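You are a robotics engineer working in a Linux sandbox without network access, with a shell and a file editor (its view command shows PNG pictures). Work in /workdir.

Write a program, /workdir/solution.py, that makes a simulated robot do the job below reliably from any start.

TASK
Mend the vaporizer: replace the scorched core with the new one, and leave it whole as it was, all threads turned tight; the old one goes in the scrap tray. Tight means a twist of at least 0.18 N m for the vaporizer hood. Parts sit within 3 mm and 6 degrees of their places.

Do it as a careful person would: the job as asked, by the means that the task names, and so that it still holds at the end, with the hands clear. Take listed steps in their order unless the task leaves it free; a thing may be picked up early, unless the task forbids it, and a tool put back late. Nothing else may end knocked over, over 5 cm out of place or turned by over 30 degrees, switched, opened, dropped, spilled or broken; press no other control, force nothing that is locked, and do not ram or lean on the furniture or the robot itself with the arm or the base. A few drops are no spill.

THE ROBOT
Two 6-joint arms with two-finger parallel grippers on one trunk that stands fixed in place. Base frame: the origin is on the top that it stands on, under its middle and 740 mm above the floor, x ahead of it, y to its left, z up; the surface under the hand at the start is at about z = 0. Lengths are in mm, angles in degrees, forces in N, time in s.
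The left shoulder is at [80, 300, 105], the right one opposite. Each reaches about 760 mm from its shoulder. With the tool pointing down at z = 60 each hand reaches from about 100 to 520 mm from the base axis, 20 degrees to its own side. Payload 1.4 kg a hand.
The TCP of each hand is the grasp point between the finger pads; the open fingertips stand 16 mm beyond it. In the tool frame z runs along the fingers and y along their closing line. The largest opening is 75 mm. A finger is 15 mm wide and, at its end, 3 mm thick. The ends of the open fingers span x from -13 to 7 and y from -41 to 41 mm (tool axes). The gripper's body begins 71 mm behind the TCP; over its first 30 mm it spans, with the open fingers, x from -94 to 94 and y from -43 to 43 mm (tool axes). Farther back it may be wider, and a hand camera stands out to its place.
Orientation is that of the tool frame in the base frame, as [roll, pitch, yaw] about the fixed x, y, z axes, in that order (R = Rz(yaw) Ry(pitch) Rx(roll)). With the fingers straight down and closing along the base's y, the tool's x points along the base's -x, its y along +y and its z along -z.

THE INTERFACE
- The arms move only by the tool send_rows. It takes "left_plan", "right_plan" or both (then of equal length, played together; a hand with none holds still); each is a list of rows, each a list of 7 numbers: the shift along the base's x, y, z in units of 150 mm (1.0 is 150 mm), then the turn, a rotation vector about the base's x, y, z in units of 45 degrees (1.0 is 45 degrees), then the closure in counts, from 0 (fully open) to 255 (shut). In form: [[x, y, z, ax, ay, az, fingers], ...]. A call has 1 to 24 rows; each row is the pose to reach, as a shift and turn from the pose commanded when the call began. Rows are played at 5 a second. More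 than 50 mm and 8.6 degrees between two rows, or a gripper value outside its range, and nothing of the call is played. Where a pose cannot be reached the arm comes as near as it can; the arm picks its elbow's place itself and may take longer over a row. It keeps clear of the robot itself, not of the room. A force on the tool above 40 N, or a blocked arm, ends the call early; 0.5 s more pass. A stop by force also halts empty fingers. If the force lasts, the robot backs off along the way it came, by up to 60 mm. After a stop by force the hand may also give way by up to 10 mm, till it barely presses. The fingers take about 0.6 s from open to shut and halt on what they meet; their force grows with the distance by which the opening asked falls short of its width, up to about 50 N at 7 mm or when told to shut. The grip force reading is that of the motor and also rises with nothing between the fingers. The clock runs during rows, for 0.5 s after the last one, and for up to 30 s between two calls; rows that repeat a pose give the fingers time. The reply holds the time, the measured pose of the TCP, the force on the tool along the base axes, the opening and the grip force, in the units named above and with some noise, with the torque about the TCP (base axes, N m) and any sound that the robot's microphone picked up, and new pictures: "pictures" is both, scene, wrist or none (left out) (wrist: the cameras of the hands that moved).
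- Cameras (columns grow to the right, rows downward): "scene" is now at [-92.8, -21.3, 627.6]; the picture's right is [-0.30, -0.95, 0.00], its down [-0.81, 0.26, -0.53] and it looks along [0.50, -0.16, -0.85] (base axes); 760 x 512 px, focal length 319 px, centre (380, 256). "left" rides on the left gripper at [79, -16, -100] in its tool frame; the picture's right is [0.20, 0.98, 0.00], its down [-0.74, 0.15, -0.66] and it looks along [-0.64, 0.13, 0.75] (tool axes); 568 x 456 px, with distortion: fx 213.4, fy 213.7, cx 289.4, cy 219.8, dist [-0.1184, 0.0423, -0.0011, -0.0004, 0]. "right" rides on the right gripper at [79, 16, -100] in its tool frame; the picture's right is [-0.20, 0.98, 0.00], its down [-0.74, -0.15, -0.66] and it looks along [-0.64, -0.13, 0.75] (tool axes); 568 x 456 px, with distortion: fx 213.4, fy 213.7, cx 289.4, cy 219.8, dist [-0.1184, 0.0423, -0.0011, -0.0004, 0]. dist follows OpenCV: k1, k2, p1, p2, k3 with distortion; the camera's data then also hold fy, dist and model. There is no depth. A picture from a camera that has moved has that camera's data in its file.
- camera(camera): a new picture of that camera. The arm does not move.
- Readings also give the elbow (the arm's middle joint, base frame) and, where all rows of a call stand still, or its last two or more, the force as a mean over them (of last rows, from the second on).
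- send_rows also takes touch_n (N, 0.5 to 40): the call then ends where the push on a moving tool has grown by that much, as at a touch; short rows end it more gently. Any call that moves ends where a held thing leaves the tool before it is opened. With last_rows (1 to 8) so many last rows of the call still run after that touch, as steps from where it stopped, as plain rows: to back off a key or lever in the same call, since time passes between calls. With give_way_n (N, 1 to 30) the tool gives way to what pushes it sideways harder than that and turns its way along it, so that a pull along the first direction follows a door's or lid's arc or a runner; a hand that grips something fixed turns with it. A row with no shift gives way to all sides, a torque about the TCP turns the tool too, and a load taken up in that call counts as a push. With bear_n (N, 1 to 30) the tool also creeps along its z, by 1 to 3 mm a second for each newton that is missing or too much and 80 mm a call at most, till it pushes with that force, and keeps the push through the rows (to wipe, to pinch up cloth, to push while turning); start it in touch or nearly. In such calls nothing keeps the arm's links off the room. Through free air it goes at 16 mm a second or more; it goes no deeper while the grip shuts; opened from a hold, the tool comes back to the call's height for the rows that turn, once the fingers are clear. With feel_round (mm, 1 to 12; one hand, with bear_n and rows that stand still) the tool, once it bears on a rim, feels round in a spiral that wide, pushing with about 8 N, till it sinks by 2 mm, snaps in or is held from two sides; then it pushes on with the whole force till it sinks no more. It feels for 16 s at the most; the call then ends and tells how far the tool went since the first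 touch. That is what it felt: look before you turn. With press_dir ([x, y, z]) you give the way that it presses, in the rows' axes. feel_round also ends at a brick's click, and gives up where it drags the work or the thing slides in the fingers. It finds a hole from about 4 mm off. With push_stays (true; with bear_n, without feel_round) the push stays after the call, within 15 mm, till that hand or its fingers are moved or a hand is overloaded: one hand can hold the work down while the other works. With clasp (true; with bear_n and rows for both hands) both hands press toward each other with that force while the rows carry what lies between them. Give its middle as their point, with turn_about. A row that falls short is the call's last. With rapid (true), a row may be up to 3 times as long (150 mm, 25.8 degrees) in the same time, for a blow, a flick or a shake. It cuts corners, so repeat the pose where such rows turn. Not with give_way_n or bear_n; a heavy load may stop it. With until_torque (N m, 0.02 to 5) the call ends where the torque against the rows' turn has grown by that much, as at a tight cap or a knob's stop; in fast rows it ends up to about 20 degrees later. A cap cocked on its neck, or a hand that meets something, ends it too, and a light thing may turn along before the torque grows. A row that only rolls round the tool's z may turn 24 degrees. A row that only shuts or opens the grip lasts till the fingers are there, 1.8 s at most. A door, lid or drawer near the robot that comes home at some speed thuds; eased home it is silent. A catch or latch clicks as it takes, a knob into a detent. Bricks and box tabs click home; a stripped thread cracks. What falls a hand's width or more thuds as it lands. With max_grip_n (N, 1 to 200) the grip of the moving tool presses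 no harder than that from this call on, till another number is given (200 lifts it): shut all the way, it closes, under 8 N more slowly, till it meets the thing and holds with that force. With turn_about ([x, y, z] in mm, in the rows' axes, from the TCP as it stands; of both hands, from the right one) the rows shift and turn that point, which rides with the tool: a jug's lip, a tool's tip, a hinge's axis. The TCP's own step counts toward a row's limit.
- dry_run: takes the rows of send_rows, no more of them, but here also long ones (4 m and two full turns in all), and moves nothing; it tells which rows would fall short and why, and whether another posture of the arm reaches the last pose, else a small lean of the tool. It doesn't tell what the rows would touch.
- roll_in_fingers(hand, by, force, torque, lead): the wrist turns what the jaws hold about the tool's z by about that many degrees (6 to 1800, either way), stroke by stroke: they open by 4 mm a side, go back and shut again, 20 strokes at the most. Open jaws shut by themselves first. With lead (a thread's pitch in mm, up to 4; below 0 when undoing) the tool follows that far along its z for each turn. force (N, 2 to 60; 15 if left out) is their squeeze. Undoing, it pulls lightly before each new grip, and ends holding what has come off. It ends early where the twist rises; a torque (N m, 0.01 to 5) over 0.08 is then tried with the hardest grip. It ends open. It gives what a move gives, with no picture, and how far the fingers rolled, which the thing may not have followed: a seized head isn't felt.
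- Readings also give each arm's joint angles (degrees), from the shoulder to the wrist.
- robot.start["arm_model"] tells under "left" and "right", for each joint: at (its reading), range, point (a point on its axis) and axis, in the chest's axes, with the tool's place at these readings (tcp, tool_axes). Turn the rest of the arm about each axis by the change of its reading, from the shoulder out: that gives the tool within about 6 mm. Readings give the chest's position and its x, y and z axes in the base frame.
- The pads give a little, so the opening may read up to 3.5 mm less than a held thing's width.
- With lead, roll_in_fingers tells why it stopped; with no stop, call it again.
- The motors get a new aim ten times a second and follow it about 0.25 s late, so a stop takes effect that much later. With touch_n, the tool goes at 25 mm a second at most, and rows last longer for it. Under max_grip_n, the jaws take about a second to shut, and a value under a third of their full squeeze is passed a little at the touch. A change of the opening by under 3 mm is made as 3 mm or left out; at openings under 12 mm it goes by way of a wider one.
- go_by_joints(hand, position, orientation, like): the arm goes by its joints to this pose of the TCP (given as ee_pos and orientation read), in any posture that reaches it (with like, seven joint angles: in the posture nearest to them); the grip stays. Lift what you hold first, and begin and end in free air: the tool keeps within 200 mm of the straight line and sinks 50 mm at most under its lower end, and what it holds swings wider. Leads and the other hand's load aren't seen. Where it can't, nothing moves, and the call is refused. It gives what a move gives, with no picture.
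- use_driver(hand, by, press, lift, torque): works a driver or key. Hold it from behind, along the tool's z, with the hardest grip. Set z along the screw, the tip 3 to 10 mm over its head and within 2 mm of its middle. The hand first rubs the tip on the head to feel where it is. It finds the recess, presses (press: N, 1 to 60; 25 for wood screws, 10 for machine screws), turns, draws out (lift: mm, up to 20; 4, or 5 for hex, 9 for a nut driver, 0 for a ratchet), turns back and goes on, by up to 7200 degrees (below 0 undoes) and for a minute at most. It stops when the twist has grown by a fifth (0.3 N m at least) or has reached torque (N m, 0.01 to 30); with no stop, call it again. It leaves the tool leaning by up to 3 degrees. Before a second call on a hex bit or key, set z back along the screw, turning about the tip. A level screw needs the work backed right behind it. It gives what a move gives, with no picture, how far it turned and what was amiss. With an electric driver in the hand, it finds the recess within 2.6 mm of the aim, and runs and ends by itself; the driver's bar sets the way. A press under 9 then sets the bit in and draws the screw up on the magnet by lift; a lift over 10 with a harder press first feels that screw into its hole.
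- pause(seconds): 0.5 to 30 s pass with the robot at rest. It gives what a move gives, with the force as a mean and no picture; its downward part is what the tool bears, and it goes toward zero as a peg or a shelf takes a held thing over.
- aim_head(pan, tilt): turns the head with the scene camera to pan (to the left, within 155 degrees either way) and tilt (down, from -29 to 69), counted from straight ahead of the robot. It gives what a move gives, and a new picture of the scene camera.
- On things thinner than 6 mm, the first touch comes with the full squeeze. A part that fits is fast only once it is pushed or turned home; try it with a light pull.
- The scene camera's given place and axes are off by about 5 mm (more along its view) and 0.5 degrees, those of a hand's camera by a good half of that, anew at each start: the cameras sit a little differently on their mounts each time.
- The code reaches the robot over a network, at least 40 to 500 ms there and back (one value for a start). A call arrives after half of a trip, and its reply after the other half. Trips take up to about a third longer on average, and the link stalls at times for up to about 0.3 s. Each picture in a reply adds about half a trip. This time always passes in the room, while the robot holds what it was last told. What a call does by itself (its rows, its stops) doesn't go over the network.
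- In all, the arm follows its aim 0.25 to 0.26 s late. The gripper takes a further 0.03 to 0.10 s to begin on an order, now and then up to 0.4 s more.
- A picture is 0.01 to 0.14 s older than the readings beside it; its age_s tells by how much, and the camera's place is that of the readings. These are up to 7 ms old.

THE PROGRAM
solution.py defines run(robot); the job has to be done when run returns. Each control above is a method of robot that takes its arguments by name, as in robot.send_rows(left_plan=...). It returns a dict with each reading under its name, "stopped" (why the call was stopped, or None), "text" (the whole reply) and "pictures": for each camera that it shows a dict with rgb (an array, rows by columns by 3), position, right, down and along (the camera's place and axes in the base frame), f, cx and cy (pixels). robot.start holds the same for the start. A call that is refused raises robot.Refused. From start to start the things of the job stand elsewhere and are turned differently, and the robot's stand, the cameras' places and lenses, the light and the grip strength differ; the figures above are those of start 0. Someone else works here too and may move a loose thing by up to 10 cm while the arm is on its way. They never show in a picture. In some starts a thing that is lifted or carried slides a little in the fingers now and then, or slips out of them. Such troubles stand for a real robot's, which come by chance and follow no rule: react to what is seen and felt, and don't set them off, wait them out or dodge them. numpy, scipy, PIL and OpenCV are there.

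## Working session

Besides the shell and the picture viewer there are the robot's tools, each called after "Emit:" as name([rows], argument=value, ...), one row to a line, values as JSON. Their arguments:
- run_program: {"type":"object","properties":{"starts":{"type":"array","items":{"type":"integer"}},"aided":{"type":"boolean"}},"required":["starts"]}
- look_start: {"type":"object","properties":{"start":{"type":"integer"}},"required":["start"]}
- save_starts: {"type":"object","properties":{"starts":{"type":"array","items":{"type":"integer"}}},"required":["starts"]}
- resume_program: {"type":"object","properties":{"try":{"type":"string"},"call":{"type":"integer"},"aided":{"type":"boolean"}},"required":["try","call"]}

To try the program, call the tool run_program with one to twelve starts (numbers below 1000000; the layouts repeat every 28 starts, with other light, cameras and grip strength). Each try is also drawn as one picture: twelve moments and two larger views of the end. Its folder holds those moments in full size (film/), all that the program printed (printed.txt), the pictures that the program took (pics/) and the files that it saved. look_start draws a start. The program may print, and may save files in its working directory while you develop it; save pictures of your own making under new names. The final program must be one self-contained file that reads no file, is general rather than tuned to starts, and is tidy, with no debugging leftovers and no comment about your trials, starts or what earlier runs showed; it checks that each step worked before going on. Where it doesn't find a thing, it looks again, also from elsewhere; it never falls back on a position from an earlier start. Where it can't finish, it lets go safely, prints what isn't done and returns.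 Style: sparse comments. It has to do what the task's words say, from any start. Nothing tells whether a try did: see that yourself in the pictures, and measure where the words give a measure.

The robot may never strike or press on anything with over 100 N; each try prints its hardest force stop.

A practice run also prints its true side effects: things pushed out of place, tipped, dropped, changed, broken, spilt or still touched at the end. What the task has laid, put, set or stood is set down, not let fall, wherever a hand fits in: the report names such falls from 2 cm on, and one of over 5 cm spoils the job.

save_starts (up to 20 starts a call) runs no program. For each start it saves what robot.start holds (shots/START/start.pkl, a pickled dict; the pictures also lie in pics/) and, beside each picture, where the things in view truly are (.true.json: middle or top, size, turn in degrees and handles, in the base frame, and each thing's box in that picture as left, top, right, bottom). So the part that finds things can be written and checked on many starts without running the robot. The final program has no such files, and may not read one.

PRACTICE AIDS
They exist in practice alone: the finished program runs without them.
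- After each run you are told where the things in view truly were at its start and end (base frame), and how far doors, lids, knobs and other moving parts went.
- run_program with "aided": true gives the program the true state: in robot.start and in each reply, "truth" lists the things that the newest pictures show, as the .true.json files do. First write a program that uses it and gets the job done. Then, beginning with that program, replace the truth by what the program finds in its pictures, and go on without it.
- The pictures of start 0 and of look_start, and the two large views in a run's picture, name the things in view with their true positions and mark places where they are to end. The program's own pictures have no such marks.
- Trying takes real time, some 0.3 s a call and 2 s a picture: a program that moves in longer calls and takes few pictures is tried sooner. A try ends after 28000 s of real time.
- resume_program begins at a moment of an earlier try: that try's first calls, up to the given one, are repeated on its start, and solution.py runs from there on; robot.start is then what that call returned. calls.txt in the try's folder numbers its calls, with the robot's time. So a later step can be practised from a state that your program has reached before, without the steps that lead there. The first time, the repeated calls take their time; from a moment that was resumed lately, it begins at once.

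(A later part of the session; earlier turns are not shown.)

```bash
cd /workdir/dev; cat job.py
```

```text
from bench import *  #DEV
from itertools import product


class Handler:
    """Finds, picks up and puts down the parts."""

    def __init__(self, robot):
        self.robot, self.bench = robot, Bench()
        self.head = np.array(robot.start['pictures']['scene']['position'])
        self.arms = [Arm(robot, 'right'), Arm(robot, 'left')]
        self.arm = self.main = self.arms[0]
        self.hold = self.held = self.in_hand = None

    @property
    def idle(self):
        return self.arms[self.arm is self.arms[0]]

    def clearance(self, path, width=None, skip=()):
        """At each joint position: the arm's distance from known things, and a cost for coming near anything."""
        bench, load = self.bench, []
        skip = [t for thing in skip for t in bench.group(thing)]
        if self.held and not skip:
            skip = bench.group(self.held)
            load = [t.balls(self.in_hand @ inv(self.held.pose) @ t.pose) for t in skip]
        balls = np.vstack([self.arm.balls(q, width or self.arm.width, load) for q in path])
        other = self.idle.balls(self.idle.q, self.idle.width)
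        solid, heap = bench.distance(balls[:, :3], skip)
        solid = np.minimum(solid, (cdist(balls[:, :3], other[:, :3]) - other[:, 3]).min(1) - 15) - balls[:, 3]
        solid = np.minimum(solid, 4 * (balls[:, 2] - balls[:, 3]) + 3 + 100 * (balls[:, 3] > 44))
        solid, heap = (d.reshape(len(path), -1).min(1) for d in (solid, heap - balls[:, 3]))
        solid = np.minimum(solid, [3 * self.arm.shoulder_gap(q) for q in path])
        barred = [sum(norm(gap(t, self.arm.chain.fk(q))) < 25 for t in self.arm.barred) for q in path]
        solid = np.where(barred, np.minimum(solid, 0), solid)
        return solid, 10 * np.exp(-solid / 7) + 2 * np.logaddexp(0, (8 - heap) / 7)

    def above(self, tool, z):
        return self.arm.joints_near(raised(tool, max(0, z - tool[2, 3])))

    def travel(self, goal, **options):
        """Goes to a pose over or round whatever stands in the way."""
        arm, end = self.arm, self.arm.joints_near(goal)
        if end is None:
            raise Mishap(f'the {arm.side} arm cannot reach {goal[:3, 3].round()}')

        def rated(*stops):
            path = [arm.q]
            for q in (*stops, end):
                way = gap(arm.chain.fk(path[-1]), arm.chain.fk(q))
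                steps = int(max(norm(way[:3]) / 13, norm(way[3:]) / 3.5, np.abs(q - path[-1]).max() / 4)) // 2 * 2 + 2
                path += list(np.linspace(path[-1], q, steps + 1)[1:])
            solid, cost = self.clearance(path[1:])
            height = np.mean([arm.chain.fk(q)[2, 3] for q in path[::4]])
            return cost.sum() + .03 * len(path) + .13 * height * bool(self.held), solid.min(), path[2::2]

        low = max(arm.pose[2, 3], goal[2, 3])
        ways = [()] + [(self.above(arm.pose, z), self.above(goal, z)) for z in (low, low + 16, *np.arange(low + 32, 290, 28))]
        best = min((rated(*way) for way in ways if all(q is not None for q in way)), key=lambda r: r[0])
        if best[1] < 4:
            for d in np.random.default_rng(0).normal([0, 0, 30, 0, 0, 0], [25, 25, 25, 8, 8, 15], (120, 6)):
                aside = moved(arm.pose, d)
                way = arm.joints_for(aside, arm.q, 2), self.above(aside, 260), self.above(goal, 260)
                if all(q is not None for q in way):
                    best = min(best, rated(*way), key=lambda r: r[0])
        print('   travel', round(best[0], 1), 'clear', round(best[1], 1), 'rows', len(best[2]))  #DEV
        if best[1] < min(0, *self.clearance([arm.q])[0]) - 8:
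            raise Mishap(f'the {arm.side} arm has no free way')
        arm.fly(best[2], **options)

    def approach(self, part, at, hold, pitch, start=None):
        """The best way for the hand to be on a part that lies so, leaning from its axis by pitch:
        cost and the part's pose turned toward the hand. One that is brought from a start may lie in any direction."""
        arm, centre, tilt = self.arm, part.middle(at), tilt_of(at)
        bearing, tilts = arm.chain.bearing(centre), [tilt, -tilt] if 1 < tilt < 179 else [tilt]
        ways = product((0, 20, -20, 40, -40, 60, -60, 80, -80, 100, -100), tilts)
        if start is None and len(tilts) > 1:
            ways = [(wrap(azimuth(t * at[:3, 2]) - bearing), t) for t in tilts]
        best, laid = (np.inf, None), start is not None and 30 < tilt < 150 and part is not self.bench.old
        for turn, tilt in ways:
            price = abs(turn) / 60
            if hold.stop and start is not None:
                price += abs(wrap(bearing + turn - heading_of(start))) / 12
            elif laid:
                price = abs(wrap(turn + 180 * (tilt < 0))) / 30
            if price > best[0] or not -55 < wrap(pitch - tilt) < 85:
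                continue
            frame = pose(centre, turned(bearing + turn, tilt)) @ pose(-UP * part.height / 2)
            tool = frame @ hold.tool(pitch)
            low = arm.joints_for(raised(tool, 3), margin=3)
            high = None if low is None else arm.joints_for(raised(tool, self.lift_for(part, at)), low, 2.5)
            if high is not None:
                solid, cost = self.clearance([low, high], hold.opening, [part])
                price += np.minimum(cost, 2.5 if hold.stop else np.inf).sum()
                if laid and price < best[0]:  # it still has to be stood up from there
                    price += min(self.approach(part, frame, hold, abs(tilt) - 30)[0], 15)
                if solid.min() > 1.5 and price < best[0]:
                    best = price, frame
        return best

    def on_stack(self, at):
        return norm(apply(inv(self.bench.base.pose), at[:3, 3])[:2]) < 20

    def lift_for(self, part, at):
        return max(part.entry - at[2, 3], 0) + 8 if self.on_stack(at) else 25

    def plan(self, part, holds, targets):
        """The cheapest way to take the part so that it can be put at one of the targets, which come with a cost.
        Gives the cost and the way: the hold, the pitch, and the part's pose now and there."""
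        now, tilt = part.pose, tilt_of(part.pose)
        best, upright, ring = (np.inf, None), tilt < 17, part is self.bench.ring
        if not 17 <= tilt <= 163:
            now = pose(part.centre, turned(0, 180 * round(tilt / 180))) @ pose(-UP * part.height / 2)
        for rank, hold in enumerate(holds):
            for more in (0, 5, -6, 10, 16, 24, 33, 42) if upright else np.arange(-180, 180, 4) - hold.lean:
                pitch = hold.lean + more
                extra = abs(more) / ((3.5 if ring or part is self.bench.hood else 12) if upright else (20 if ring else 200))
                extra += 4 * rank * (not hold.side)
                if extra > best[0] or upright and more < 0 and self.bench.mouth.carrier is part:
                    continue
                cost, start = self.approach(part, now, hold, pitch)
                for price, target in targets:
                    if cost + extra + price < best[0]:
                        further, end = self.approach(part, raised(target, max(0, 8 - hold.height)), hold, pitch, start)
                        best = min(best, (cost + extra + price + further, (hold, pitch, start, end)), key=lambda b: b[0])
        print('   plan', part.name, round(best[0], 1), best[1] and (best[1][0].height, best[1][1], heading_of(best[1][2]).round(), heading_of(best[1][3]).round(), tilt_of(best[1][3]).round(), best[1][3][:3, 3]))  #DEV
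        return best

    def free_spot(self, part):
        """A bare place in easy reach, where the part is not in the way of the hand at another thing."""
        bench, spots = self.bench, np.c_[CELLS.reshape(-1, 2), np.full(CELLS.size // 2, 15)]
        cost = norm(spots[:, :2] - part.centre[:2], axis=1) / 70 + np.exp((part.radius + 45 - bench.room.ravel()) / 14)
        cost += 1e3 * (~ndimage.binary_erosion(bench.bare).ravel() | (spots[:, 0] < 150))
        cost += (300 - spots[:, 0]).clip(0) / 40  # away from the robot's feet and the table's edge
        for arm in {self.arm, self.main}:
            out = spots[:, :2] - arm.chain.foot
            cost += ((norm(out, axis=1) - 305) / 105) ** 4 + np.exp((45 - bench.room_at(spots[:, :2] + 60 * unit(out))) / 20)
        for t in bench.others(*bench.group(part)):
            if t.carrier is None:
                margin = 80 if bench.hood in (t, part) and t is not bench.base else 50
                cost += np.exp((part.radius + margin - t.shapes[0].distance(apply(inv(t.pose), spots))) / 12)
        if cost.min() > 40:
            raise Trouble(f'there is no room to put the {part.name} down')
        return spots[cost.argmin()] * [1, 1, 0]

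    def arms_as_bodies(self, arms):
        return [(Balls(arm.balls(arm.q, arm.width) + [0, 0, 0, 3]), pose()) for arm in arms]

    def scene(self, spot):
        d = spot - self.head
        reply = self.robot.aim_head(pan=float(azimuth(d)), tilt=float(min(68, -azimuth([norm(d[:2]), d[2]]))))
        note_scene(reply)  #DEV
        return self.scene_picture(reply)

    def scene_picture(self, reply):
        pic = Picture(reply['pictures']['scene'])
        pic.hand = self.arms_as_bodies(self.arms)
        self.bench.map_table(pic)
        return pic

    def observe(self):
        """A picture from the hand. Near the vaporizer it also serves to correct the arm's estimate."""
        arm, bench, base = self.arm, self.bench, self.bench.base
        arm.picture()
        if not arm.mounted and not self.held:
            arm.find_mount()
        self.carry_along()
        if norm(arm.pose[:2, 3] - base.pose[:2, 3]) < 70 and not base.lost:
            fixed = base.bodies() + [(HOOD, raised(base.pose, HOME))] * bench.tight
            site = arm.sight(base.pose, fixed, bench.bodies(bench.others(base, *[bench.hood] * bench.tight)), base.doubt)
            if site is not None:
                bench.shift(base, site)
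                base.doubt = .5
                self.carry_along()
            elif tilt_of(arm.pose) > 135:
                base.lost = True
                raise Mishap('the vaporizer is not where it was')
        pic = arm.picture()
        pic.hand += self.arms_as_bodies([self.idle])
        bench.map_table(pic)
        return pic

    def lookout(self, bearing):
        return hand_pose(np.r_[self.arm.chain.foot, 0] + turned(bearing) @ [230, 0, 250], bearing, 35)

    def withdraw(self, **options):
        self.travel(self.lookout(40 * np.sign(self.arm.chain.foot[1])), **options)

    def make_way(self, spot):
        """Takes the idle hand away if it is near the spot."""
        if norm(self.idle.pose[:3, 3] - spot) < 230:
            self.arm = self.idle
            try:
                self.withdraw()
            finally:
                self.arm = self.idle

    def views(self, near):
        yield self.observe()
        yield self.scene(near)
        for turn in (0, 40, -40, 80, -80):
            self.travel(self.lookout(np.clip(self.arm.chain.bearing(near) + turn, -70, 70)), picture=True)
            yield self.observe()
            yield self.scene(near - [0, 400 * int(turn / 80), 0])

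    def search(self, thing):
        """Looks for a thing from one place after another, and grows less particular as it goes."""
        near = thing.centre if thing.pose[0, 3] else np.r_[self.arm.chain.foot * .6 + [330, 0], 0]
        sightings = []
        for pic in self.views(near):
            sightings.append(self.bench.sight(thing, pic))
            if self.bench.accept(thing, max(sightings, key=lambda s: s.odds), max(3.5 - .6 * len(sightings), -1)):
                return
        raise Trouble(f'the {thing.name} is nowhere to be seen')

    def carry_along(self):
        if self.held:
            self.bench.shift(self.held, self.arm.pose @ self.in_hand)

    def check_hold(self):
        """Sees how the part sits in the fingers. They may hide one that was picked up lying."""
        arm, part = self.arm, self.held
        pic, tips = self.observe(), apply(arm.pose, [9 * UP, 16 * UP])
        spread = [2.5, 1.2, 3.5, 3, 5, .01] if part is self.bench.ring else [2.5, .5, 2.5, .7, 4, .01]
        shown = self.bench.refine(part, pic, np.kron(np.eye(2), arm.pose[:3, :3]) * spread, tips[0], (0, 7, 14))
        if (abs(arm.width - self.hold.width) > 4 or not (shown or self.hold in part.fallen)
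                or part.shapes[0].distance(apply(inv(part.pose), tips)).min() > 4):
            raise Mishap(f'the {part.name} is not in the fingers')
        self.in_hand = inv(arm.pose) @ part.pose

    def look_at(self, part):
        """Holds the hand over a part and finds its exact pose, wherever it has got to."""
        arm, part.not_at = self.arm, []
        for _ in range(7):
            if part.lost:
                self.search(part)
            self.make_way(part.centre)
            if arm.width > part.hold.opening + 3:
                arm.set_width(part.hold.opening)
            view, close = self.view_of(part), part.doubt < 7
            if norm(gap(arm.pose, view) / [20, 20, 20, 40, 40, 70]) > 1 or part.not_at:
                self.travel(view, picture=True)
            if not self.bench.find(part, self.observe()):
                part.not_at.append(part.centre)
            elif close and norm(part.centre[:2] - view[:2, 3]) < 30:
                return
        raise OutOfReach(f'the {part.name} cannot be made out')

    def view_of(self, part):
        """A pose over the part in which the hand is clear of everything and can see it."""
        top = max(50, max(t.span(t.pose)[1] for t in self.bench.group(part)) + 22 + 60 * (part.doubt > 7))
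        bearing, far = self.arm.chain.bearing(part.centre), norm(part.centre[:2] - self.arm.chain.foot)
        best = np.inf, None
        for up, turn, lean in product(range(0, 160, 20), (0, 30, -30, 60, -60, 90, -90), (0, 15)):
            price = up / 10 + abs(turn) / 60 + lean / 30
            view = hand_pose([*part.centre[:2], top + up], bearing + turn, 15 + lean + max(0, far - 420) / 6)
            q = self.arm.joints_near(view) if price < best[0] else None
            if q is not None:
                price += self.clearance([q])[1][0] + 6 * self.bench.hidden(part, (view @ self.arm.mount)[:3, 3])
                best = min(best, (price, view), key=lambda b: b[0])
        if best[1] is None:
            raise OutOfReach(f'the {part.name} is out of reach')
        return best[1]

    def grip(self, part, squeeze=None):
        arm, hold = self.arm, self.hold
        arm.set_width(hold.stop, max_grip_n=squeeze or hold.squeeze)
        if hold.stop:
            self.ease_grip(hold.stop)
        if abs(arm.width - hold.width + 1) > 3.5 + bool(hold.stop):
            raise Mishap(f'the fingers missed the {part.name}')
        self.held, self.in_hand = part, inv(arm.pose) @ part.pose
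        self.in_hand[1, 3] = -hold.side

    def ease_grip(self, opening):
        """Tries openings till the ring is only just nipped; from a harder grip it springs away."""
        arm = self.arm
< truncated lines 277-412 >
...      if part.pose[2, 3] > end + 2.2 and part is not bench.ring:
                        print('WIGGLE', part.name, radius)  #DEV
                        arm.move(*[moved(down, radius * turned(a)[:, 0]) for a in range(0, 450, 45)], down, picture=True)
                        self.check_hold()
                if part.pose[2, 3] < end + 2.2 and tilt_of(part.pose) < 7:
                    break
                print('RETRY', part.name)  #DEV
            else:
                arm.move(self.tool_for(seat(part.entry + 9)), step=6)
                raise Mishap(f'the {part.name} does not go into its seat')

    def axis_under(self, part):
        bench = self.bench
        under = {bench.ring: bench.new, bench.chamber: bench.new, bench.cap: bench.chamber}.get(part, bench.base)
        return (.7 * under.centre + .3 * bench.base.centre)[:2]

    def let_go(self, part):
        bench = self.bench
        self.release()
        self.hold, part.doubt = None, 3.
        if norm(part.centre[:2] - bench.base.centre[:2]) < 20:
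            bench.shift(part, raised(bench.base.pose, min(part.seat, part.pose[2, 3] + 1)))
            part.carrier = bench.base
        elif tilt_of(part.pose) < 20:
            bench.shift(part, pose(part.pose[:3, 3]))
        top = max(t.span(t.pose)[1] for t in bench.group(part))
        self.back_off(np.clip(top + 30 - self.arm.pose[2, 3], 18, 50))

    def targets(self, part, goal):
        bench, tilt = self.bench, tilt_of(part.pose)
        if goal == 'seat':
            return [(0, pose([*bench.base.pose[:2, 3], part.entry + 3 if part is bench.ring else part.seat]))]
        if goal == 'tray':
            middle = bench.tray.pose[:3, 3] + 4 * UP
            toward = unit(np.r_[self.arm.chain.foot, 4] - middle)
            return [(d / 20 + t / 60, part.resting(middle + d * toward, 0, t))
                    for d in (0, 16) for t in (0, 90, 180) if abs(t - tilt) < 100]
        plate = [apply(bench.base.pose, [x, y, PLATE]) for x in (37, -37) for y in (33, -33)]
        table = self.free_spot(part)
        if part is bench.ring:
            return [(0, part.resting(spot)) for spot in plate] + [(12, part.resting(table))]
        tilts = [0] + [7, 11 if part is bench.mouth else 15, *[50] * (part is bench.cap), *part.rests] * int(tilt > 30)
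        return [(min(t / 3, 18) + 8 * (t > 100), part.resting(table, 0, t)) for t in tilts]

    def put(self, part, goal, target):
        if goal == 'seat':
            return self.insert(part, heading_of(target))
        for _ in range(3):
            self.travel(self.tool_for(raised(target, 30)), picture=True)
            self.check_hold()
            tray, before = self.bench.tray, self.bench.tray.centre
            if goal == 'tray' and not self.bench.find(tray, self.observe()):
                break
            target = moved(target, tray.centre - before)
            if norm(tray.centre - before) < 20:
                return self.set_down(self.tool_for(target))
        raise Mishap('the tray is not where it was')

    def transfer(self, part, goal):
        """Takes the part and puts it at the goal, or else stands it where it can be taken better."""
        bench, place = self.bench, self.bench.place_of(part)
        awkward = tilt_of(part.pose) > 12 and part is not bench.mouth or part is bench.ring and place != 'aside'
        lying, least, plan = tilt_of(part.pose) > 40, np.inf, None
        for aim in dict.fromkeys(['aside' if goal == 'seat' and awkward else goal, 'aside']):
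            holds = part.fallen if lying else [part.hold]
            if part is bench.ring and place != 'seat':
                holds = BY_WALL if aim == 'seat' else part.fallen
            if plan is None or least > (20 if lying else 15 if part is bench.ring else 40):
                price, way = self.plan(part, holds, self.targets(part, aim))
                if price < least - 10:
                    least, plan, goal = price, way, aim
        if plan is None:
            return self.fish_out(part)
        self.hold, pitch, start, end = plan
        self.reach_for(part, pitch, start)
        threaded = part is bench.hood and place in ('seat', 'thread')
        if threaded and goal != 'seat':
            self.unscrew(pitch)
        else:
            self.grip(part)
        if self.hold.stop:
            self.hop(part, end @ self.hold.tool(pitch))
        elif not (threaded and goal == 'seat'):
            self.lift(part)
            self.put(part, goal, end)
        if part is bench.hood and goal == 'seat':
            self.screw_on(pitch)
        self.let_go(part)

    def needs(self, part):
        """What has to be seen to before the part goes into its seat."""
        bench = self.bench
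        under = bench.parts[bench.parts.index(part) - 1]
        if self.on_stack(part.pose) or under is bench.old:
            return None
        if part is bench.hood and bench.mouth not in bench.group(part) and not bench.mouth.checked:
            return bench.mouth, 'aside'
        return None if under.checked else (under, 'seat')

    def advance(self, part, goal):
        """Does the next thing that gets the part to its goal; tells whether it is seen to be there."""
        bench = self.bench
        for thing in [bench.base] + [bench.tray] * (goal == 'tray'):
            if thing.lost:
                self.search(thing)
            self.make_way(thing.centre)
        self.look_at(part)
        if self.arm is not self.main:
            self.transfer(part, 'aside')
            self.change_arms()
        elif bench.place_of(part) == goal:
            return True
        elif goal == 'seat' and self.needs(part):
            self.bring(*self.needs(part))
        else:
            self.transfer(part, goal)
        return False

    def bring(self, part, goal):
        """Gets a part into its seat, onto the table or into the tray. What one arm cannot get at, the other fetches."""
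        misses = changes = 0
        for _ in range(20):
            TAG[0] = part.name.split()[-1] + '>' + goal  #DEV
            try:
                if misses >= 3 and not self.on_stack(part.pose):
                    misses, changes = 0, changes + 1
                    if changes > 3:
                        break
                    if norm(part.centre[:2] - self.idle.chain.foot) < 600:
                        self.change_arms()
                part.checked = self.advance(part, goal)
                if part.checked:
                    return
            except Mishap as mishap:
                print('MISHAP', mishap)  #DEV
                misses += 3 if isinstance(mishap, OutOfReach) else not self.held
                self.recover()
        raise Trouble(f'the {part.name} could not be moved')

    def change_arms(self):
        self.withdraw()
        self.arm = self.idle
        if not self.arm.mounted:
            self.calibrate()

    def calibrate(self):
        """Learns how the arm is bent by looking at the vaporizer from three sides. Gives the pictures."""
        arm, bench, base, pictures = self.arm, self.bench, self.bench.base, []
        for turn, back, z in [(0, 35, 240), (35, 30, 225), (-35, 30, 225)] * 2:
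            if base.lost:
                self.search(base)
            heading = arm.chain.bearing(base.centre) + turn
            with suppress(Mishap):
                self.travel(hand_pose(base.pose[:3, 3] + turned(heading) @ [-back, 0, z], heading, 25), picture=True)
                pictures.append(self.observe())
            if len(pictures) == 3:
                break
        return pictures

    def recover(self):
        """After a mishap: sets down what is still in the fingers, opens them and backs off."""
        arm, part = self.arm, self.held
        for other in self.bench.parts:
            other.checked = False
        with suppress(Trouble):
            arm.relax()
            self.carry_along()
            if part and self.gripping() and self.bench.place_of(part) not in ('seat', 'thread'):
                return self.lay_aside(part)
        self.carry_along()
        self.held = None
        if part:
            part.lost = True
        with suppress(Mishap):
            if self.hold and arm.width < self.hold.opening - 3:
                arm.set_width(self.hold.opening)
            self.back_off(30)

    def gripping(self):
        return abs(self.arm.width - self.hold.width + 1) < 4 and self.arm.force > 4.5

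    def back_off(self, by):
        self.arm.move(raised(self.arm.pose, by), step=8, give=30, picture=True)


class Job(Handler):
    def survey(self):
        """Finds the things and picks the arm."""
        bench, base = self.bench, self.bench.base
        if not bench.find(base, self.scene_picture(self.robot.start)):
            self.search(base)
        self.arm = self.main = min(self.arms, key=lambda a: norm(a.chain.foot - base.centre[:2]))
        for arm in self.arms:
            bench.map_table(arm.picture())
        pictures = self.calibrate()
        if not pictures:
            raise Trouble('the vaporizer cannot be made out')
        pictures.append(self.scene(np.r_[self.arm.chain.foot + [280, 0], 0]))
        with suppress(Mishap):
            self.withdraw(picture=True)
            pictures.append(self.observe())
        for thing in (bench.tray, bench.new):
            if not bench.accept(thing, max((bench.sight(thing, pic) for pic in pictures), key=lambda s: s.odds), 2):
                self.search(thing)

    def on_hood(self, pitch, turn, rise=0.):
        hood, base = self.bench.hood, self.bench.base
        return hand_pose([*base.pose[:2, 3], hood.pose[2, 3] + hood.hold.height + rise], self.arm.chain.bearing(base.centre) + turn, pitch)

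    def sweep(self, pitch):
        """How far the hand can swing round the hood, each way from where it is."""
        ends = []
        for step in (-5, 5):
            turn = self.turn_now()
            while abs(turn + step) < 66 or abs(turn + step) < abs(turn):
                path = [self.arm.joints_for(self.on_hood(pitch, turn + step, z - self.bench.hood.pose[2, 3]), margin=4) for z in (60, 86)]
                if any(q is None for q in path) or self.clearance(path, 75, [self.bench.base, self.bench.hood])[1].max() > 1.2:
                    break
                turn += step
            ends.append(turn)
        print('   sweep', ends)  #DEV
        if ends[1] - ends[0] < 25:
            raise Trouble('there is no room to turn the hood')
        return ends

    def turn_now(self):
        return wrap(heading_of(self.arm.pose) - self.arm.chain.bearing(self.bench.base.centre))

    def swing(self, pitch, to, rise=0., press=0., **options):
        start = self.turn_now()
        shares = np.linspace(0, 1, int(abs(to - start) / 13) + 2)[1:]
        return self.arm.move(*[self.on_hood(pitch, start + s * (to - start), s * rise - press) for s in shares], **options)

    def regrip(self, pitch, turn, squeeze=None):
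        """Opens, swings back, measures the hood's height and grips it again."""
        hood, base = self.bench.hood, self.bench.base
        if self.held:
            self.release()
        self.bench.shift(hood, raised(base.pose, hood.pose[2, 3]))
        self.swing(pitch, turn, picture=True)
        if not self.bench.refine(hood, self.observe(), [.6, .6, 1.2, .6, .6, 0]):
            raise Mishap('the hood is not on its thread')
        self.grip(hood, squeeze)

    def comes_off(self):
        """Tries the hood with a light pull."""
        arm, hood, level = self.arm, self.bench.hood, self.arm.pose
        for rise in (12, 21):
            arm.move(raised(level, rise), step=3, picture=True)
            self.check_hold()
            if hood.pose[2, 3] > hood.seat + 3:
                return True
            if arm.pull > 6:
                break
        arm.move(level, step=3)
        return False

    def unscrew(self, pitch):
        """Turns the hood till it comes off, and ends holding it."""
        hood, home = self.bench.hood, self.turn_now()
        self.bench.tight = False
        if hood.pose[2, 3] > hood.seat - 1.5:
            self.grip(hood)
            if self.comes_off():
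                return
        first, last = self.sweep(pitch)
        for _ in range(int(2400 / (last - first))):
            loose = hood.pose[2, 3] > hood.seat - 1.5
            end = max(home, first + 25) if loose else last
            self.regrip(pitch, first, 45 if hood.pose[2, 3] < HOME + 1 else None)
            self.swing(pitch, end, min(PITCH * (end - first) / 360, max(hood.seat - hood.pose[2, 3], 0)))
            if loose and self.comes_off():
                return
        raise Trouble('the hood does not come off')

    def screw_on(self, pitch):
        """Turns the hood down till it is tight; one that binds too early is taken off again."""
        self.turn_down(pitch)
        self.bench.tight = bool(self.bench.hood.pose[2, 3] < HOME + 3)
        print('>> TIGHT', self.bench.hood.pose[2, 3], self.arm.twist)  #DEV
        if not self.bench.tight:
            self.unscrew(pitch)
            raise Mishap('the hood binds on its thread')

    def turn_down(self, pitch):
        arm, hood, strained = self.arm, self.bench.hood, 0
        last, first = self.sweep(pitch)
        for _ in range(int(2200 / (first - last))):
            sink = min(PITCH * (self.turn_now() - last) / 360, max(hood.pose[2, 3] - HOME, 0))
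            if not self.swing(pitch, last, -sink, 2, turn=4 if hood.pose[2, 3] < HOME + 2.5 else 7, until_torque=.15):
                self.carry_along()
                for turn in np.arange(self.turn_now() - 3, last, -2):
                    self.swing(pitch, turn, rest=2)
                    strained += 2 * (arm.twist > TIGHT)
                    if arm.twist > FIRM or strained > 45:
                        return
            self.regrip(pitch, first, 200 if hood.pose[2, 3] < HOME + 3.5 else None)
        raise Mishap('the hood does not tighten')

    def mend(self, steps):
        """Works through the steps, striking out each one that is done."""
        self.survey()
        while steps:
            self.bring(*steps[0])
            for rider in self.bench.group(steps.pop(0)[0], lost=True):
                if rider.lost:
                    with suppress(Trouble):
                        self.search(rider)


def run(robot):
    job = Job(robot)
    JOB.append(job)  #DEV
    bench = job.bench
    steps = [(bench.hood, 'aside'), (bench.chamber, 'aside'), (bench.ring, 'aside'), (bench.old, 'tray'),
             *[(part, 'seat') for part in bench.parts[1:]]]
    try:
        job.mend(steps)
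        print('DONE')  #DEV
    except Trouble as trouble:
        traceback.print_exc(file=__import__('sys').stdout)  #DEV
        job.recover()
        words = {'aside': 'taken off', 'tray': 'put in the scrap tray', 'seat': 'fitted'}
        print(f'Stopped: {trouble}. Not done:', ', '.join(f'{part.name} {words[goal]}' for part, goal in steps))
    with suppress(Trouble):
        job.withdraw()
```

```bash
cd /workdir/dev; sed -n 275,415p job.py
```

```text
        """Tries openings till the ring is only just nipped; from a harder grip it springs away."""
        arm = self.arm
        for most in (11.5, 13, 17, 23, 30):
            if arm.force < most and (arm.force > 4.5 or arm.width < 34.2):
                return
            opening = min(arm.width - .9, 35.2) if 4.5 < arm.force < 40 else opening - .6
            arm.set_width(43)
            arm.set_width(opening)

    def release(self):
        self.carry_along()
        if norm(gap(self.arm.cmd, self.arm.read)) > 4:
            with suppress(Slipped):
                self.arm.relax()
        self.held = None
        self.arm.set_width(self.hold.opening)

    def reach_for(self, part, pitch, frame):
        arm, tool = self.arm, frame @ self.hold.tool(pitch)
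        self.bench.shift(part, frame)
        if abs(arm.width - self.hold.opening) > 3:
            arm.set_width(self.hold.opening)
        over = raised(tool, max(arm.pose[2, 3] - tool[2, 3], 25))
        way = gap(arm.pose, over)
        if norm(way) > 12:
            self.travel(over)
        if norm(way[3:]) > 25:
            self.bench.refine(part, self.observe(), [2, 2, 2, 0, 0, 0])
        arm.settle(part.pose @ self.hold.tool(pitch), 2, 1 if part is self.bench.ring else 2.5)

    def lift(self, part):
        start, part.carrier = self.arm.pose, None
        up = raised(start, self.lift_for(part, part.pose) + 2)
        self.arm.move(up, step=6, picture=True)
        sag = up[2, 3] - self.arm.pose[2, 3]
        if sag > 14 and self.on_stack(part.pose):
            self.put_back(start)
        elif sag > 14:
            self.arm.move(raised(up, sag), step=8, give=10, picture=True)
        self.check_hold()

    def put_back(self, start):
        self.arm.move(start, step=3)
        self.release()
        raise Mishap('something came along with the part')

    def hop(self, ring, tool):
        """Moves the ring without a pause: once off the core it gives way, and may creep out of the fingers."""
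        arm, start, ring.carrier = self.arm, self.arm.pose, None
        up = raised(start, self.lift_for(ring, ring.pose) + 2)
        over = raised(tool, max(up[2, 3] - tool[2, 3], 20))
        with suppress(Slipped):
            arm.move(up, step=10, give=5, rest=0)
        if arm.force > 4.5 and arm.width > 34.7:
            ring.hold = ring.hold._replace(height=ring.hold.height + 1)
            self.put_back(start)
        for _ in range(3):
            with suppress(Slipped):
                far = norm(gap(arm.pose, tool)[:2])
                way = [up] * int(arm.pose[2, 3] < up[2, 3] - 6) + [over]
                if far > 70:
                    self.travel(over)
                return arm.move(*way * int(5 < far <= 70), tool, step=19, turn=8, give=15)

    def tool_for(self, target):
        """The tool's pose that brings the held part to the target; the part may turn about its own axis."""
        spin = heading_of(inv(self.in_hand))
        return target @ pose(r=turned(-spin)) @ inv(self.in_hand)

    def set_down(self, tool):
        """Lowers the hand to the pose and on, till what it holds is borne from below."""
        arm = self.arm
        arm.move(raised(tool, 9), step=8, give=10)
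        for depth in (3, 8, 13, 19):
            arm.move(raised(tool, -depth), step=3, give=10)
            if arm.pose[2, 3] > tool[2, 3] - depth + 3:
                break
        if arm.pose[2, 3] > tool[2, 3] + 19:
            raise Mishap(f'something is in the way under the {self.held.name}')

    def lay_aside(self, part):
        """Puts the held part on a free spot just as it hangs in the fingers."""
        arm = self.arm
        self.back_off(self.lift_for(part, part.pose))
        self.carry_along()
        spot, part.carrier = self.free_spot(part), None
        turn = arm.chain.bearing(spot) - arm.chain.bearing(part.centre)
        tool = moved(part.pose, [*(spot - part.centre)[:2], -part.span(part.pose)[0], 0, 0, turn]) @ inv(self.in_hand)
        self.travel(raised(tool, 30))
        self.set_down(tool)
        self.let_go(part)

    def fish_out(self, part):
        """Pinches a part that is hemmed in, in whichever way the hand fits, and lays it aside."""
        arm, middle, best = self.arm, np.maximum(part.centre, [-np.inf, -np.inf, 12]), (np.inf, None, None)
        for turn, lean in product(range(-105, 106, 15), range(-30, 61, 15)):
            tool = hand_pose(middle, arm.chain.bearing(middle) + turn, lean)
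            width = 2 * np.abs(part.span(pose(r=rot([90, 0, 0])) @ inv(tool) @ part.pose)).max()
            path = [arm.joints_for(raised(tool, z), margin=3) for z in (0, 25)]
            if width < 66 and all(q is not None for q in path):
                solid, cost = self.clearance(path, width + 10, [part])
                if solid.min() > 1.5:
                    best = min(best, (cost.sum() + width / 5 + abs(lean - 10) / 15, tool, width), key=lambda b: b[0])
        print('FISH', part.name, round(best[0], 1), best[2], best[1] is not None and (heading_of(best[1]), tilt_of(best[1])))  #DEV
        _, tool, width = best
        if tool is None:
            raise OutOfReach(f'the {part.name} cannot be taken from where it is')
        arm.set_width(width + 10)
        self.travel(raised(tool, 25))
        arm.settle(tool, 2.5, 2.5)
        arm.set_width(0, max_grip_n=15)
        self.hold = part.hold._replace(width=arm.width, stop=0)
        if arm.width < 5:
            raise Mishap(f'the fingers missed the {part.name}')
        self.held, self.in_hand = part, inv(arm.pose) @ part.pose
        self.lay_aside(part)

    def insert(self, part, heading):
        """Lowers the held part into its seat, working it round a little where it catches."""
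        arm, bench = self.arm, self.bench
        seat = lambda z: pose([*self.axis_under(part), z], turned(heading))
        stages = [(part.entry, part.seat)]
        if part is bench.hood:
            stages = [(part.entry, part.entry - 10), (bench.base.height, part.seat)]
        elif self.hold.side:  # the finger inside the ring lands on the core
            stages = [(part.entry, part.entry - apply(inv(self.in_hand), 16 * UP)[2])]
        self.travel(self.tool_for(seat(part.entry + 9)), picture=True)
        for entry, end in stages:
            for attempt in range(4):
                if attempt or entry != part.entry:
                    arm.move(self.tool_for(seat(entry + 9)), step=6, picture=True)
                self.check_hold()
                arm.settle(self.tool_for(seat(entry + 2)), 1.1, 4, 7)
                down = self.tool_for(seat(end - 3))
                arm.move(down, step=3, picture=True)
                self.check_hold()
                for radius in (2.5, 4):
                    if part.pose[2, 3] > end + 2.2 and part is not bench.ring:
                        print('WIGGLE', part.name, radius)  #DEV
                        arm.move(*[moved(down, radius * turned(a)[:, 0]) for a in range(0, 450, 45)], down, picture=True)
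                        self.check_hold()
```

```bash
cd /workdir/dev; cat bench.py shapes.py
```

```text
from arm import *  #DEV
from typing import NamedTuple

CELL, CORNER = 8., np.array([-100., -850])
CELLS = np.dstack([*np.meshgrid(np.arange(-100, 800, CELL), np.arange(-850, 850, CELL), indexing='ij')])
ROBOT_GROUND = (CELLS[..., 0] < 150) | (norm(np.abs(CELLS) - [60, 300], axis=2) < 150)
HOME, PITCH, TIGHT, FIRM = 62., 3., .27, .45
HEAD_POST = [(lathe('hand', (0, 0), (r, 0), (r, top), (0, top)), pose(r=turned(0, lean))) for r, top, lean in ((46, 90, 0), (38, 600, -13))]


class Thing:
    """distinct: how seldom anything else looks like it, in log odds. trust: the same for its last sighting.
    doubt: how far its pose may be off."""

    def __init__(self, name, shapes, radius, height, colours, distinct):
        self.name, self.shapes, self.radius, self.height = name, shapes, radius, height
        self.colours, self.distinct = colours, distinct
        self.pose, self.carrier, self.doubt, self.trust, self.lost, self.not_at = pose(), None, 0., 5., True, []

    def bodies(self):
        return [(shape, self.pose) for shape in self.shapes]

    def middle(self, at):
        return apply(at, UP * self.height / 2)

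    @property
    def centre(self):
        return self.middle(self.pose)

    def stances(self, spot):
        """The ways it may stand there, each with how far it may be off."""
        return [(pose(spot, turned(heading)), [18, 18, 0, 0, 0, 14]) for heading in range(0, 180, 30)]


class Sighting(NamedTuple):
    """members: the thing and the riders seen on it."""
    odds: float
    pose: np.ndarray
    members: list
    doubt: float = 0.
    trust: float = 0.


class Hold(NamedTuple):
    """Where the fingertips go on a part. They shut to the opening `stop`, with at most `squeeze` newtons."""
    height: float
    width: float
    squeeze: float
    lean: float
    side: float = 0.
    stop: float = 0.

    @property
    def opening(self):
        return self.width + (14 if self.side or self.stop else 20)

    def tool(self, pitch):
        corner = 7 * abs(np.sin(np.radians(pitch))) * bool(self.stop)
        return hand_pose([0, self.side, self.height + corner], 0, pitch)


# Held across, the soft ring turns oval and would not go over the core.
BY_WALL = [Hold(12.5, 7.5, 15, 2, side=side) for side in (14.7, -14.7)]
DEEP = [Hold(height, 37, 200, 2, stop=34) for height in (1, 4, 7)]


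class Part(Thing):
    """seat, entry: the height of its foot when in place, and when just clear of what it sits on.
    rests: the tilts at which it may lie. fallen: the holds for it when it does not stand upright."""

    def __init__(self, name, shape, colours, distinct, seat, entry, rests, hold, *fallen):
        super().__init__(name, [shape], shape.radius, shape.height, colours, distinct)
        self.seat, self.entry, self.rests, self.hold, self.fallen = seat, entry, rests, hold, fallen
        self.checked = False

    def span(self, at):
        """Its lowest and highest point."""
        r, z = self.shapes[0].rz.T
        along, across = at[2, 3] + z * at[2, 2], r * norm(at[:2, 2])
        return (along - across).min(), (along + across).max()

    def resting(self, spot, heading=0., tilt=0.):
        at = pose(spot, turned(heading, tilt)) @ pose(-UP * self.height / 2)
        return raised(at, spot[2] - self.span(at)[0])

    def stances(self, spot):
        off = 5 + self.height / 10
        return ([(self.resting(spot, 0, tilt), [off, off, 3, 0, 0, 0]) for tilt in (0, 180)]
                + [(self.resting(spot, heading, tilt), [off, off, 3, 5, 5, 18]) for heading in range(0, 360, 40) for tilt in self.rests])

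    def balls(self, at):
        ring = [[self.radius * np.cos(a), self.radius * np.sin(a), z]
                for a in np.arange(8) * np.pi / 4 for z in (0, self.height / 2, self.height)]
        return np.c_[apply(at, ring), np.zeros(len(ring))]


def box_mean(image, uv, half):
    """The mean of an image over squares round these pixels."""
    total, size = cv2.integral(np.float32(image), sdepth=cv2.CV_64F), image.shape[::-1]
    (u0, v0), (u1, v1) = (np.rint(uv + .5 + s * half[:, None]).clip(0, size).astype(int).T for s in (-1, 1))
    return (total[v1, u1] - total[v0, u1] - total[v1, u0] + total[v0, u0]) / ((u1 - u0) * (v1 - v0)).clip(1)


class Bench:
    """What is known about the table and the things on it."""

    def __init__(self):
        self.base = Thing('vaporizer', BASE, 90, 76, ['wood', 'teal'], 17)
        self.tray = Thing('scrap tray', TRAY, 78, 22, ['tray'], 23)
        as_core = 64, 76, [59, 103], Hold(35.5, 24, 25, 12), Hold(20, 37, 25, 12)
        self.old = Part('scorched core', core('scorch'), ['scorch'], 14.5, *as_core)
        self.new = Part('new core', core('ceramic'), ['ceramic'], 14, *as_core)
        self.ring = Part('seal ring', RING, ['red'], 17.5, 87, 105, [90], Hold(8.3, 37, 200, 2, stop=34.3), *DEEP)
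        self.chamber = Part('herb chamber', CHAMBER, ['gold', 'black', 'steel'], 13.5, 97, 105, [90],
                            Hold(17, 37, 25, 15), Hold(20, 37, 25, 15))
        self.cap = Part('screen cap', CAP, ['gold'], 13.5, 125, 131, [90],
                        Hold(17, 37, 20, 12), Hold(13, 37, 20, 12), Hold(3, 37, 20, 12))
        self.hood = Part('vaporizer hood', HOOD, ['teal'], 14.5, 71, 141, [90], Hold(69, 54, 35, 20), Hold(62, 54, 35, 20))
        self.mouth = Part('mouthpiece', MOUTH, ['wood', 'black'], 18, 146, 158, [98], Hold(37, 15, 25, 20), Hold(23, 26.5, 25, 20))
        self.parts = [self.old, self.new, self.ring, self.chamber, self.cap, self.hood, self.mouth]
        self.things = [self.base, self.tray, *self.parts]
        self.hosts = {self.cap: self.chamber, self.mouth: self.hood}
        for part in set(self.parts) - {self.new}:
            part.pose, part.carrier = pose(UP * (HOME if part is self.hood else part.seat)), self.hosts.get(part, self.base)
            part.doubt, part.lost = 1.5, False
        self.tight = True
        self.bare = np.zeros(CELLS.shape[:2], bool)
        self.room = np.zeros(self.bare.shape)

    def group(self, thing, lost=False):
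        """The thing and all that it carries, or was last known to carry."""
        riders = [t for t in self.parts if t.carrier is thing and (lost or not t.lost)]
        return [thing] + [t for rider in riders for t in self.group(rider, lost)]

    def others(self, *things):
        return [t for t in self.things if not t.lost and t not in things]

    def bodies(self, things):
        return [body for t in things for body in t.bodies()]

    def shift(self, thing, to):
        motion = to @ inv(thing.pose)
        for t in self.group(thing, lost=True):
            t.pose = motion @ t.pose

    def map_table(self, pic):
        """Notes where the table is seen bare; room is the distance to what is not accounted for."""
        uv = pic.project(np.dstack([CELLS, np.zeros(self.bare.shape)]))
        self.bare |= pic.inside(uv) & (pic.sample(uv, cv2.erode(pic.shows('table'), np.ones((5, 5)))) > .8)
        known = self.bare | ROBOT_GROUND
        for t in self.things:
            known |= norm(CELLS - t.centre[:2], axis=2) < t.radius + 14
        known = ndimage.median_filter(known, 5)
        self.room = CELL * (ndimage.distance_transform_edt(known) - ndimage.distance_transform_edt(~known))

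    def room_at(self, pts, room=None):
        return ndimage.map_coordinates(self.room if room is None else room, ((pts[:, :2] - CORNER) / CELL).T, order=1, mode='nearest')

    def distance(self, pts, skip):
        """How far points are from the things, and from what may stand on unknown ground.
        That is taken to be the taller the more ground it covers, and to lean back a little."""
        feet = pts - pts[:, 2:] * [.5, 0, 1]
        tall = (-6 * self.room_at(feet, ndimage.minimum_filter(self.room, 21))).clip(0, 270)
        heap = np.maximum(self.room_at(feet) - .15 * pts[:, 2], pts[:, 2] - tall)
        solid = [shape.distance(apply(inv(t), pts)) for shape, t in self.bodies(self.others(*skip)) + HEAD_POST]
        return np.min(solid, 0), heap

    def hidden(self, part, eye):
        """The share of a part that other things hide from there."""
        rays = part.balls(part.pose)[:, :3] - eye
        depth = [shape.hit(apply(inv(t), eye), unit(rays) @ t[:3, :3])[0]
                 for shape, t in self.bodies(self.others(*self.group(part))) + HEAD_POST]
        return np.mean(np.min(depth, 0) < norm(rays, axis=1) - 2 * part.radius)

    def refine(self, thing, pic, spread, pivot=None, drops=(0,)):
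        """Fits a thing to the picture near where it is thought to be, or that much lower; tells whether it is there."""
        others, fits = pic.hand + self.bodies(self.others(*self.group(thing))), []
        for drop in drops:
            lower = [(shape, raised(t, -drop)) for shape, t in self.bodies(self.group(thing))]
            motion, found, _ = pic.fit(lower, others, thing.centre if pivot is None else pivot, spread)
            own, _, rim = pic.agreement([(shape, motion @ t) for shape, t in lower], others)
            fits.append((found * own * rim * (.9 if drop else 1), found, motion @ raised(thing.pose, -drop)))
        _, found, at = max(fits, key=lambda fit: fit[0])
        self.fits = fits  #DEV
        seen(thing, at, found, pic)  #DEV
        if found > .4:
            self.shift(thing, at)
        return found > .4

    def footing(self, xy):
        """The points of the table, the tray or the vaporizer's plate at these places."""
        spots = np.pad(np.atleast_2d(xy), ((0, 0), (0, 1)))
        for t, half, level in ((self.base, [68, 63], PLATE), (self.tray, [60, 45], 4)):
            spots[(np.abs(apply(inv(t.pose), spots)[:, :2]) < half).all(1) & (not t.lost), 2] = level
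        return spots.squeeze()

    def spots(self, thing, pic, others):
        """Places on the table, tray or plate where the picture has an unexplained patch of the thing's colours."""
        coarse = np.dstack(np.meshgrid(*[np.arange(1.5, n, 4) for n in pic.size]))
        expected = np.uint8(pic.cast(coarse.reshape(-1, 2), others)[3]).reshape(coarse.shape[:2])
        expected = cv2.resize(expected, pic.size, interpolation=cv2.INTER_NEAREST)
        known = likeness(pic.tones, expected)
        spots = self.footing(CELLS.reshape(-1, 2)) * [1, 1, thing in self.parts]
        middles = spots + UP * min(thing.radius, thing.height / 2)
        uv, scale = pic.project(middles), pic.f[0] / apply(inv(pic.pose), middles)[:, 2].clip(30)
        wide = scale * (1.6 * max(thing.radius, thing.height / 2) + 10)
        free = pic.inside(uv) * (3 * box_mean(known * (expected < STUFF['hand']), uv, wide) - .5).clip(0, 1)
        free *= (CELL * ndimage.distance_transform_edt(~self.bare).ravel() < thing.radius + 30) | (spots[:, 2] > 0)
        for colour in thing.colours:
            own = pic.shows(colour) * (1 - known)
            if colour == 'steel':  # it mirrors what is round it, and shows by its edges
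                spread = lambda image, n: cv2.morphologyEx(image, cv2.MORPH_GRADIENT, np.ones((n, n)))
                own = (spread(pic.tones[..., 0], 5) > .25) & (spread(expected, 11) == 0) & (expected < STUFF['hand'])
            patch = box_mean(own, uv, .8 * thing.radius * scale) - 2 * box_mean(own, uv, wide)
            for _ in range(3):
                i = (patch * free).argmax()
                if patch[i] * free[i] > .04:
                    yield spots[i]
                    free[norm(spots - spots[i], axis=1) < thing.radius + 8] = 0

    def seats(self, part):
        """The ways a part may sit on what it belongs on, each with how far it may be off."""
        host = self.hosts.get(part, self.base)
        for z in np.arange(HOME if part is self.hood else part.seat, part.entry + 3, 9):
            yield self.seat_on(host, z), [3, 3, 4, 5, 5, 0]
        for heading in range(0, 360, 45) if part is self.ring else ():
            cocked = pose(apply(host.pose, UP * (part.entry - 2)), turned(heading, 30))
            yield cocked @ pose([4, 0, -3]), [3, 3, 3, 9, 9, 0]

    def seat_on(self, host, z):
        return host.pose @ pose(UP * (z - {self.base: 0, self.hood: HOME, self.chamber: self.chamber.seat}[host]))

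    def rate(self, members, at, spread, pic, others):
        """Fits a thing and its riders from a guess, and rates the match."""
        thing = members[0]
        bodies = [(shape, at @ inv(thing.pose) @ t) for shape, t in self.bodies(members)]
        motion, found, _ = pic.fit(bodies, others, thing.middle(at), spread)
        at, middle = motion @ at, thing.middle(motion @ at)
        if found < .3 or tilt_of(at) > 55 and self.distance(middle[None], [*members, self.tray])[0] < 0:
            return Sighting(-99, at, members)
        odds = thing.distinct + pic.evidence([(s, motion @ t) for s, t in bodies], others)
        self.raw = odds  #DEV
        near = lambda spot, reach: np.exp(-(norm((middle - spot)[:2]) / reach) ** 2)
        expected = 1.5 * near(thing.centre, 80) + thing.trust * (not thing.lost and thing.doubt < 7) * near(thing.centre, 20)
        expected -= 4 * sum(near(spot, 35) for spot in thing.not_at)
        doubt = max(2.5, (norm(at[:3, 3] - pic.pose[:3, 3]) - 140) / 35)
        return Sighting(odds + expected, at, members, doubt, np.clip(odds - 1, 0, 5))

    def sight(self, thing, pic):
        """The best match for a thing in a picture. It is sought farther and farther from where it should be."""
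        group = self.group(thing, lost=thing in self.parts)
        sets = [group] + [[thing]] * (thing in self.parts and len(group) > 1)
        others, best = pic.hand + self.bodies(self.others(*group)), Sighting(-99, thing.pose, group)

        def better(guesses):
            return max([best, *(self.rate(members, *guess, pic, others) for guess in guesses for members in sets)], key=lambda s: s.odds)

        if not thing.lost:
            lying = 8 < tilt_of(thing.pose) < 172
            tilt, off = 2.5 * (lying or thing.pose[2, 3] > 13), thing.doubt
            best = better([(thing.pose, [off, off, 3, tilt, tilt, 6 * lying] if thing in self.parts else [8, 8, 0, 0, 0, 4])])
        if thing in self.parts and not self.hosts.get(thing, self.base).lost:
            best = better(self.seats(thing))
        if best.odds < 7:
            best = better(guess for spot in self.spots(thing, pic, others) for guess in thing.stances(spot))
        sure = best.odds > 7 and tilt_of(best.pose) < 50 and thing.doubt <= 3 and not thing.lost
        if thing in self.parts and best.odds > -15 and not sure:
            best = better(thing.stances(self.footing(thing.middle(best.pose)[:2])))
        seen(thing, best.pose, best.odds, pic, 'any', len(best.members))  #DEV
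        return best

    def accept(self, thing, sighting, least=0.):
        thing.lost = sighting.odds < least
        if thing.lost:
            return False
        for rider in self.group(thing, lost=True):
            rider.lost = rider not in sighting.members
        flipped = thing is self.ring and tilt_of(sighting.pose) > 100
        self.shift(thing, sighting.pose @ pose(UP * thing.height, turned(0, 180)) if flipped else sighting.pose)
        thing.doubt, thing.trust = sighting.doubt, sighting.trust
        if thing in self.parts:
            on_base = self.base if self.footing(thing.centre[:2])[2] == PLATE else None
            thing.carrier = self.hosts.get(thing, self.base) if self.place_of(thing) == 'seat' else on_base
        return True

    def find(self, thing, pic):
        return self.accept(thing, self.sight(thing, pic))

    def place_of(self, part):
        at = inv(self.seat_on(self.hosts.get(part, self.base), part.seat)) @ part.pose
        off, proud, level = norm(at[:2, 3]), at[2, 3], self.footing(part.centre[:2])[2]
        if part is self.hood and off < 8 and tilt_of(at) < 8 and proud < 5:
            return 'seat' if self.tight else 'thread'
        if off < 4 and tilt_of(at) < 4 + 45 / part.height and -6 < proud < 3:
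            return 'seat'
        if part is self.old and 0 < level < PLATE:
            return 'tray'
        if level == PLATE and not (part is self.ring and abs(part.pose[2, 3] - PLATE) < 3):
            return 'astray'
        return 'aside' if tilt_of(part.pose) < 8 or part in self.hosts else 'astray'
from vis import *  #DEV


def box(xs, ys, zs, stuff):
    return Convex([[x, y, z] for x in xs for y in ys for z in zs], stuff)


class HandShape:
    """The gripper as its own camera sees it, in the tool frame."""

    def __init__(self, side):
        self.near = near = 1 if side == 'right' else -1
        blade = np.array([[6.3, 0, 14.3], [6.3, 2.7, 14.3], [-7, 0, 13.4], [-7, 2, 13.4], [-71.4, 3.4, -60],
                          [7, 0, -60], [7, 16.7, -60], [-50, 6, -60]])
        self.parts = [(Lathe((28.5, -200, 'hand'), (28.5, -85)), -44, 0),
                      (box((-85, -20), (-70, 70), (-55, -90), 'blind'), 0, 0),
                      (box((-30, 7), (-25 * near, 38 * near), (-62, -85), 'blind'), 0, -near),
                      (box((-60, 7), (0, 30 * near), (-67, -75), 'blind'), 0, near)]
        for s, y, z in ((near, 25.3, -55.1), (-near, 23.1, -49.4)):
            back = np.array([[6.3, 1, 3.9], [-8, 1, 3.9], [6.4, y, z], [6.4, y, -65.8], [6.4, 3, -65.8],
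                             [-45, y, -68], [-45, 3, -68]])
            self.parts += [(Convex(v * [1, s, 1], 'hand'), 0, s) for v in (blade, back)]

    def bodies(self, tool, width):
        return [(shape, tool @ pose([x, s * width / 2, 0])) for shape, x, s in self.parts]

    def balls(self, width):
        """Spheres (x, y, z, radius) that roughly fill the hand."""
        finger = np.array([[3, 1.5, 12, 4], [-5, 1.5, 12, 4], [2, 3, 0, 5], [-14, 2, 0, 5], [0, 5, -15, 7], [-26, 3, -15, 6],
                           [-3, 9, -32, 10], [-38, 4, -32, 8], [-6, 12, -54, 14], [-32, 8, -54, 14], [-60, 4, -54, 9],
                           [-84, 6, -55, 10], [-20, 10, -75, 16], [-55, 8, -75, 15]], float)
        finger[:, 1] += width / 2
        body = [[x, y, -80, 20] for x in (-14, -44, -72) for y in (-25, 0, 25)]
        body += [[-44, 0, -115, 32], [-44, 0, -160, 40], [10, 5 * self.near, -125, 14], [45, 10 * self.near, -120, 14],
                 [85, 17 * self.near, -107, 29]]
        return np.vstack([finger, finger * [1, -1, 1, 1], body])


class Tray(Slab):
    def distance(self, p):
        return np.maximum(super().distance(p), np.c_[self.half[:2] - np.abs(p[:, :2]), 4 * p[:, 2] - 30].min(1))


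def lathe(stuff, *profile):
    return Lathe(*[(*p, stuff)[:3] for p in profile])


def core(stuff):
    return lathe(stuff, (0, 0), (10.7, 0), (12, 1.8), (12, 12), (18.5, 12), (18.5, 23), (12, 23), (12, 39.2), (10.7, 41), (0, 41))


PLATE = 58.2
BASE = [Slab(70, 65, 1.8, 56.3, 9, 'wood'), Slab(62.1, 57.3, 56.3, 58.2, .2, 'plate'),
        lathe('steel', (21.2, 58.2), (21.2, 73.4), (19.7, 76.1), (14.3, 76.1), (12.8, 74.4), (12.8, 60), (0, 60))]
TRAY = [Tray(65, 50, 0, 22, 3, 'tray')]
RING = lathe('red', (13.2, 0), (18.6, 0), (18.6, 10), (13.2, 10), (13.2, 0))
CHAMBER = lathe('steel', (0, 9), (13, 9), (13, 0), (18.6, 0), (18.6, 26.1, 'black'), (18.6, 31), (18.6, 34), (14, 34), (14, 14), (0, 14))
CAP = lathe('gold', (0, 0), (11, 0), (12.5, 2), (12.5, 6), (18.5, 6), (18.5, 14.6), (17.1, 16.1), (0, 16.1))
HOOD = lathe('teal', (0, 80), (22, 80), (22, 0), (27, 0), (27, 29.7, 'black'), (27.1, 60.9), (27, 80.4), (21.6, 89), (13, 96), (0, 96))
MOUTH = lathe('black', (0, 0), (6.7, 0), (6.7, 12, 'wood'), (13.3, 12, 'wood'), (13.3, 24.6, 'wood'), (8.1, 24.6), (6.4, 54), (0, 54))
```

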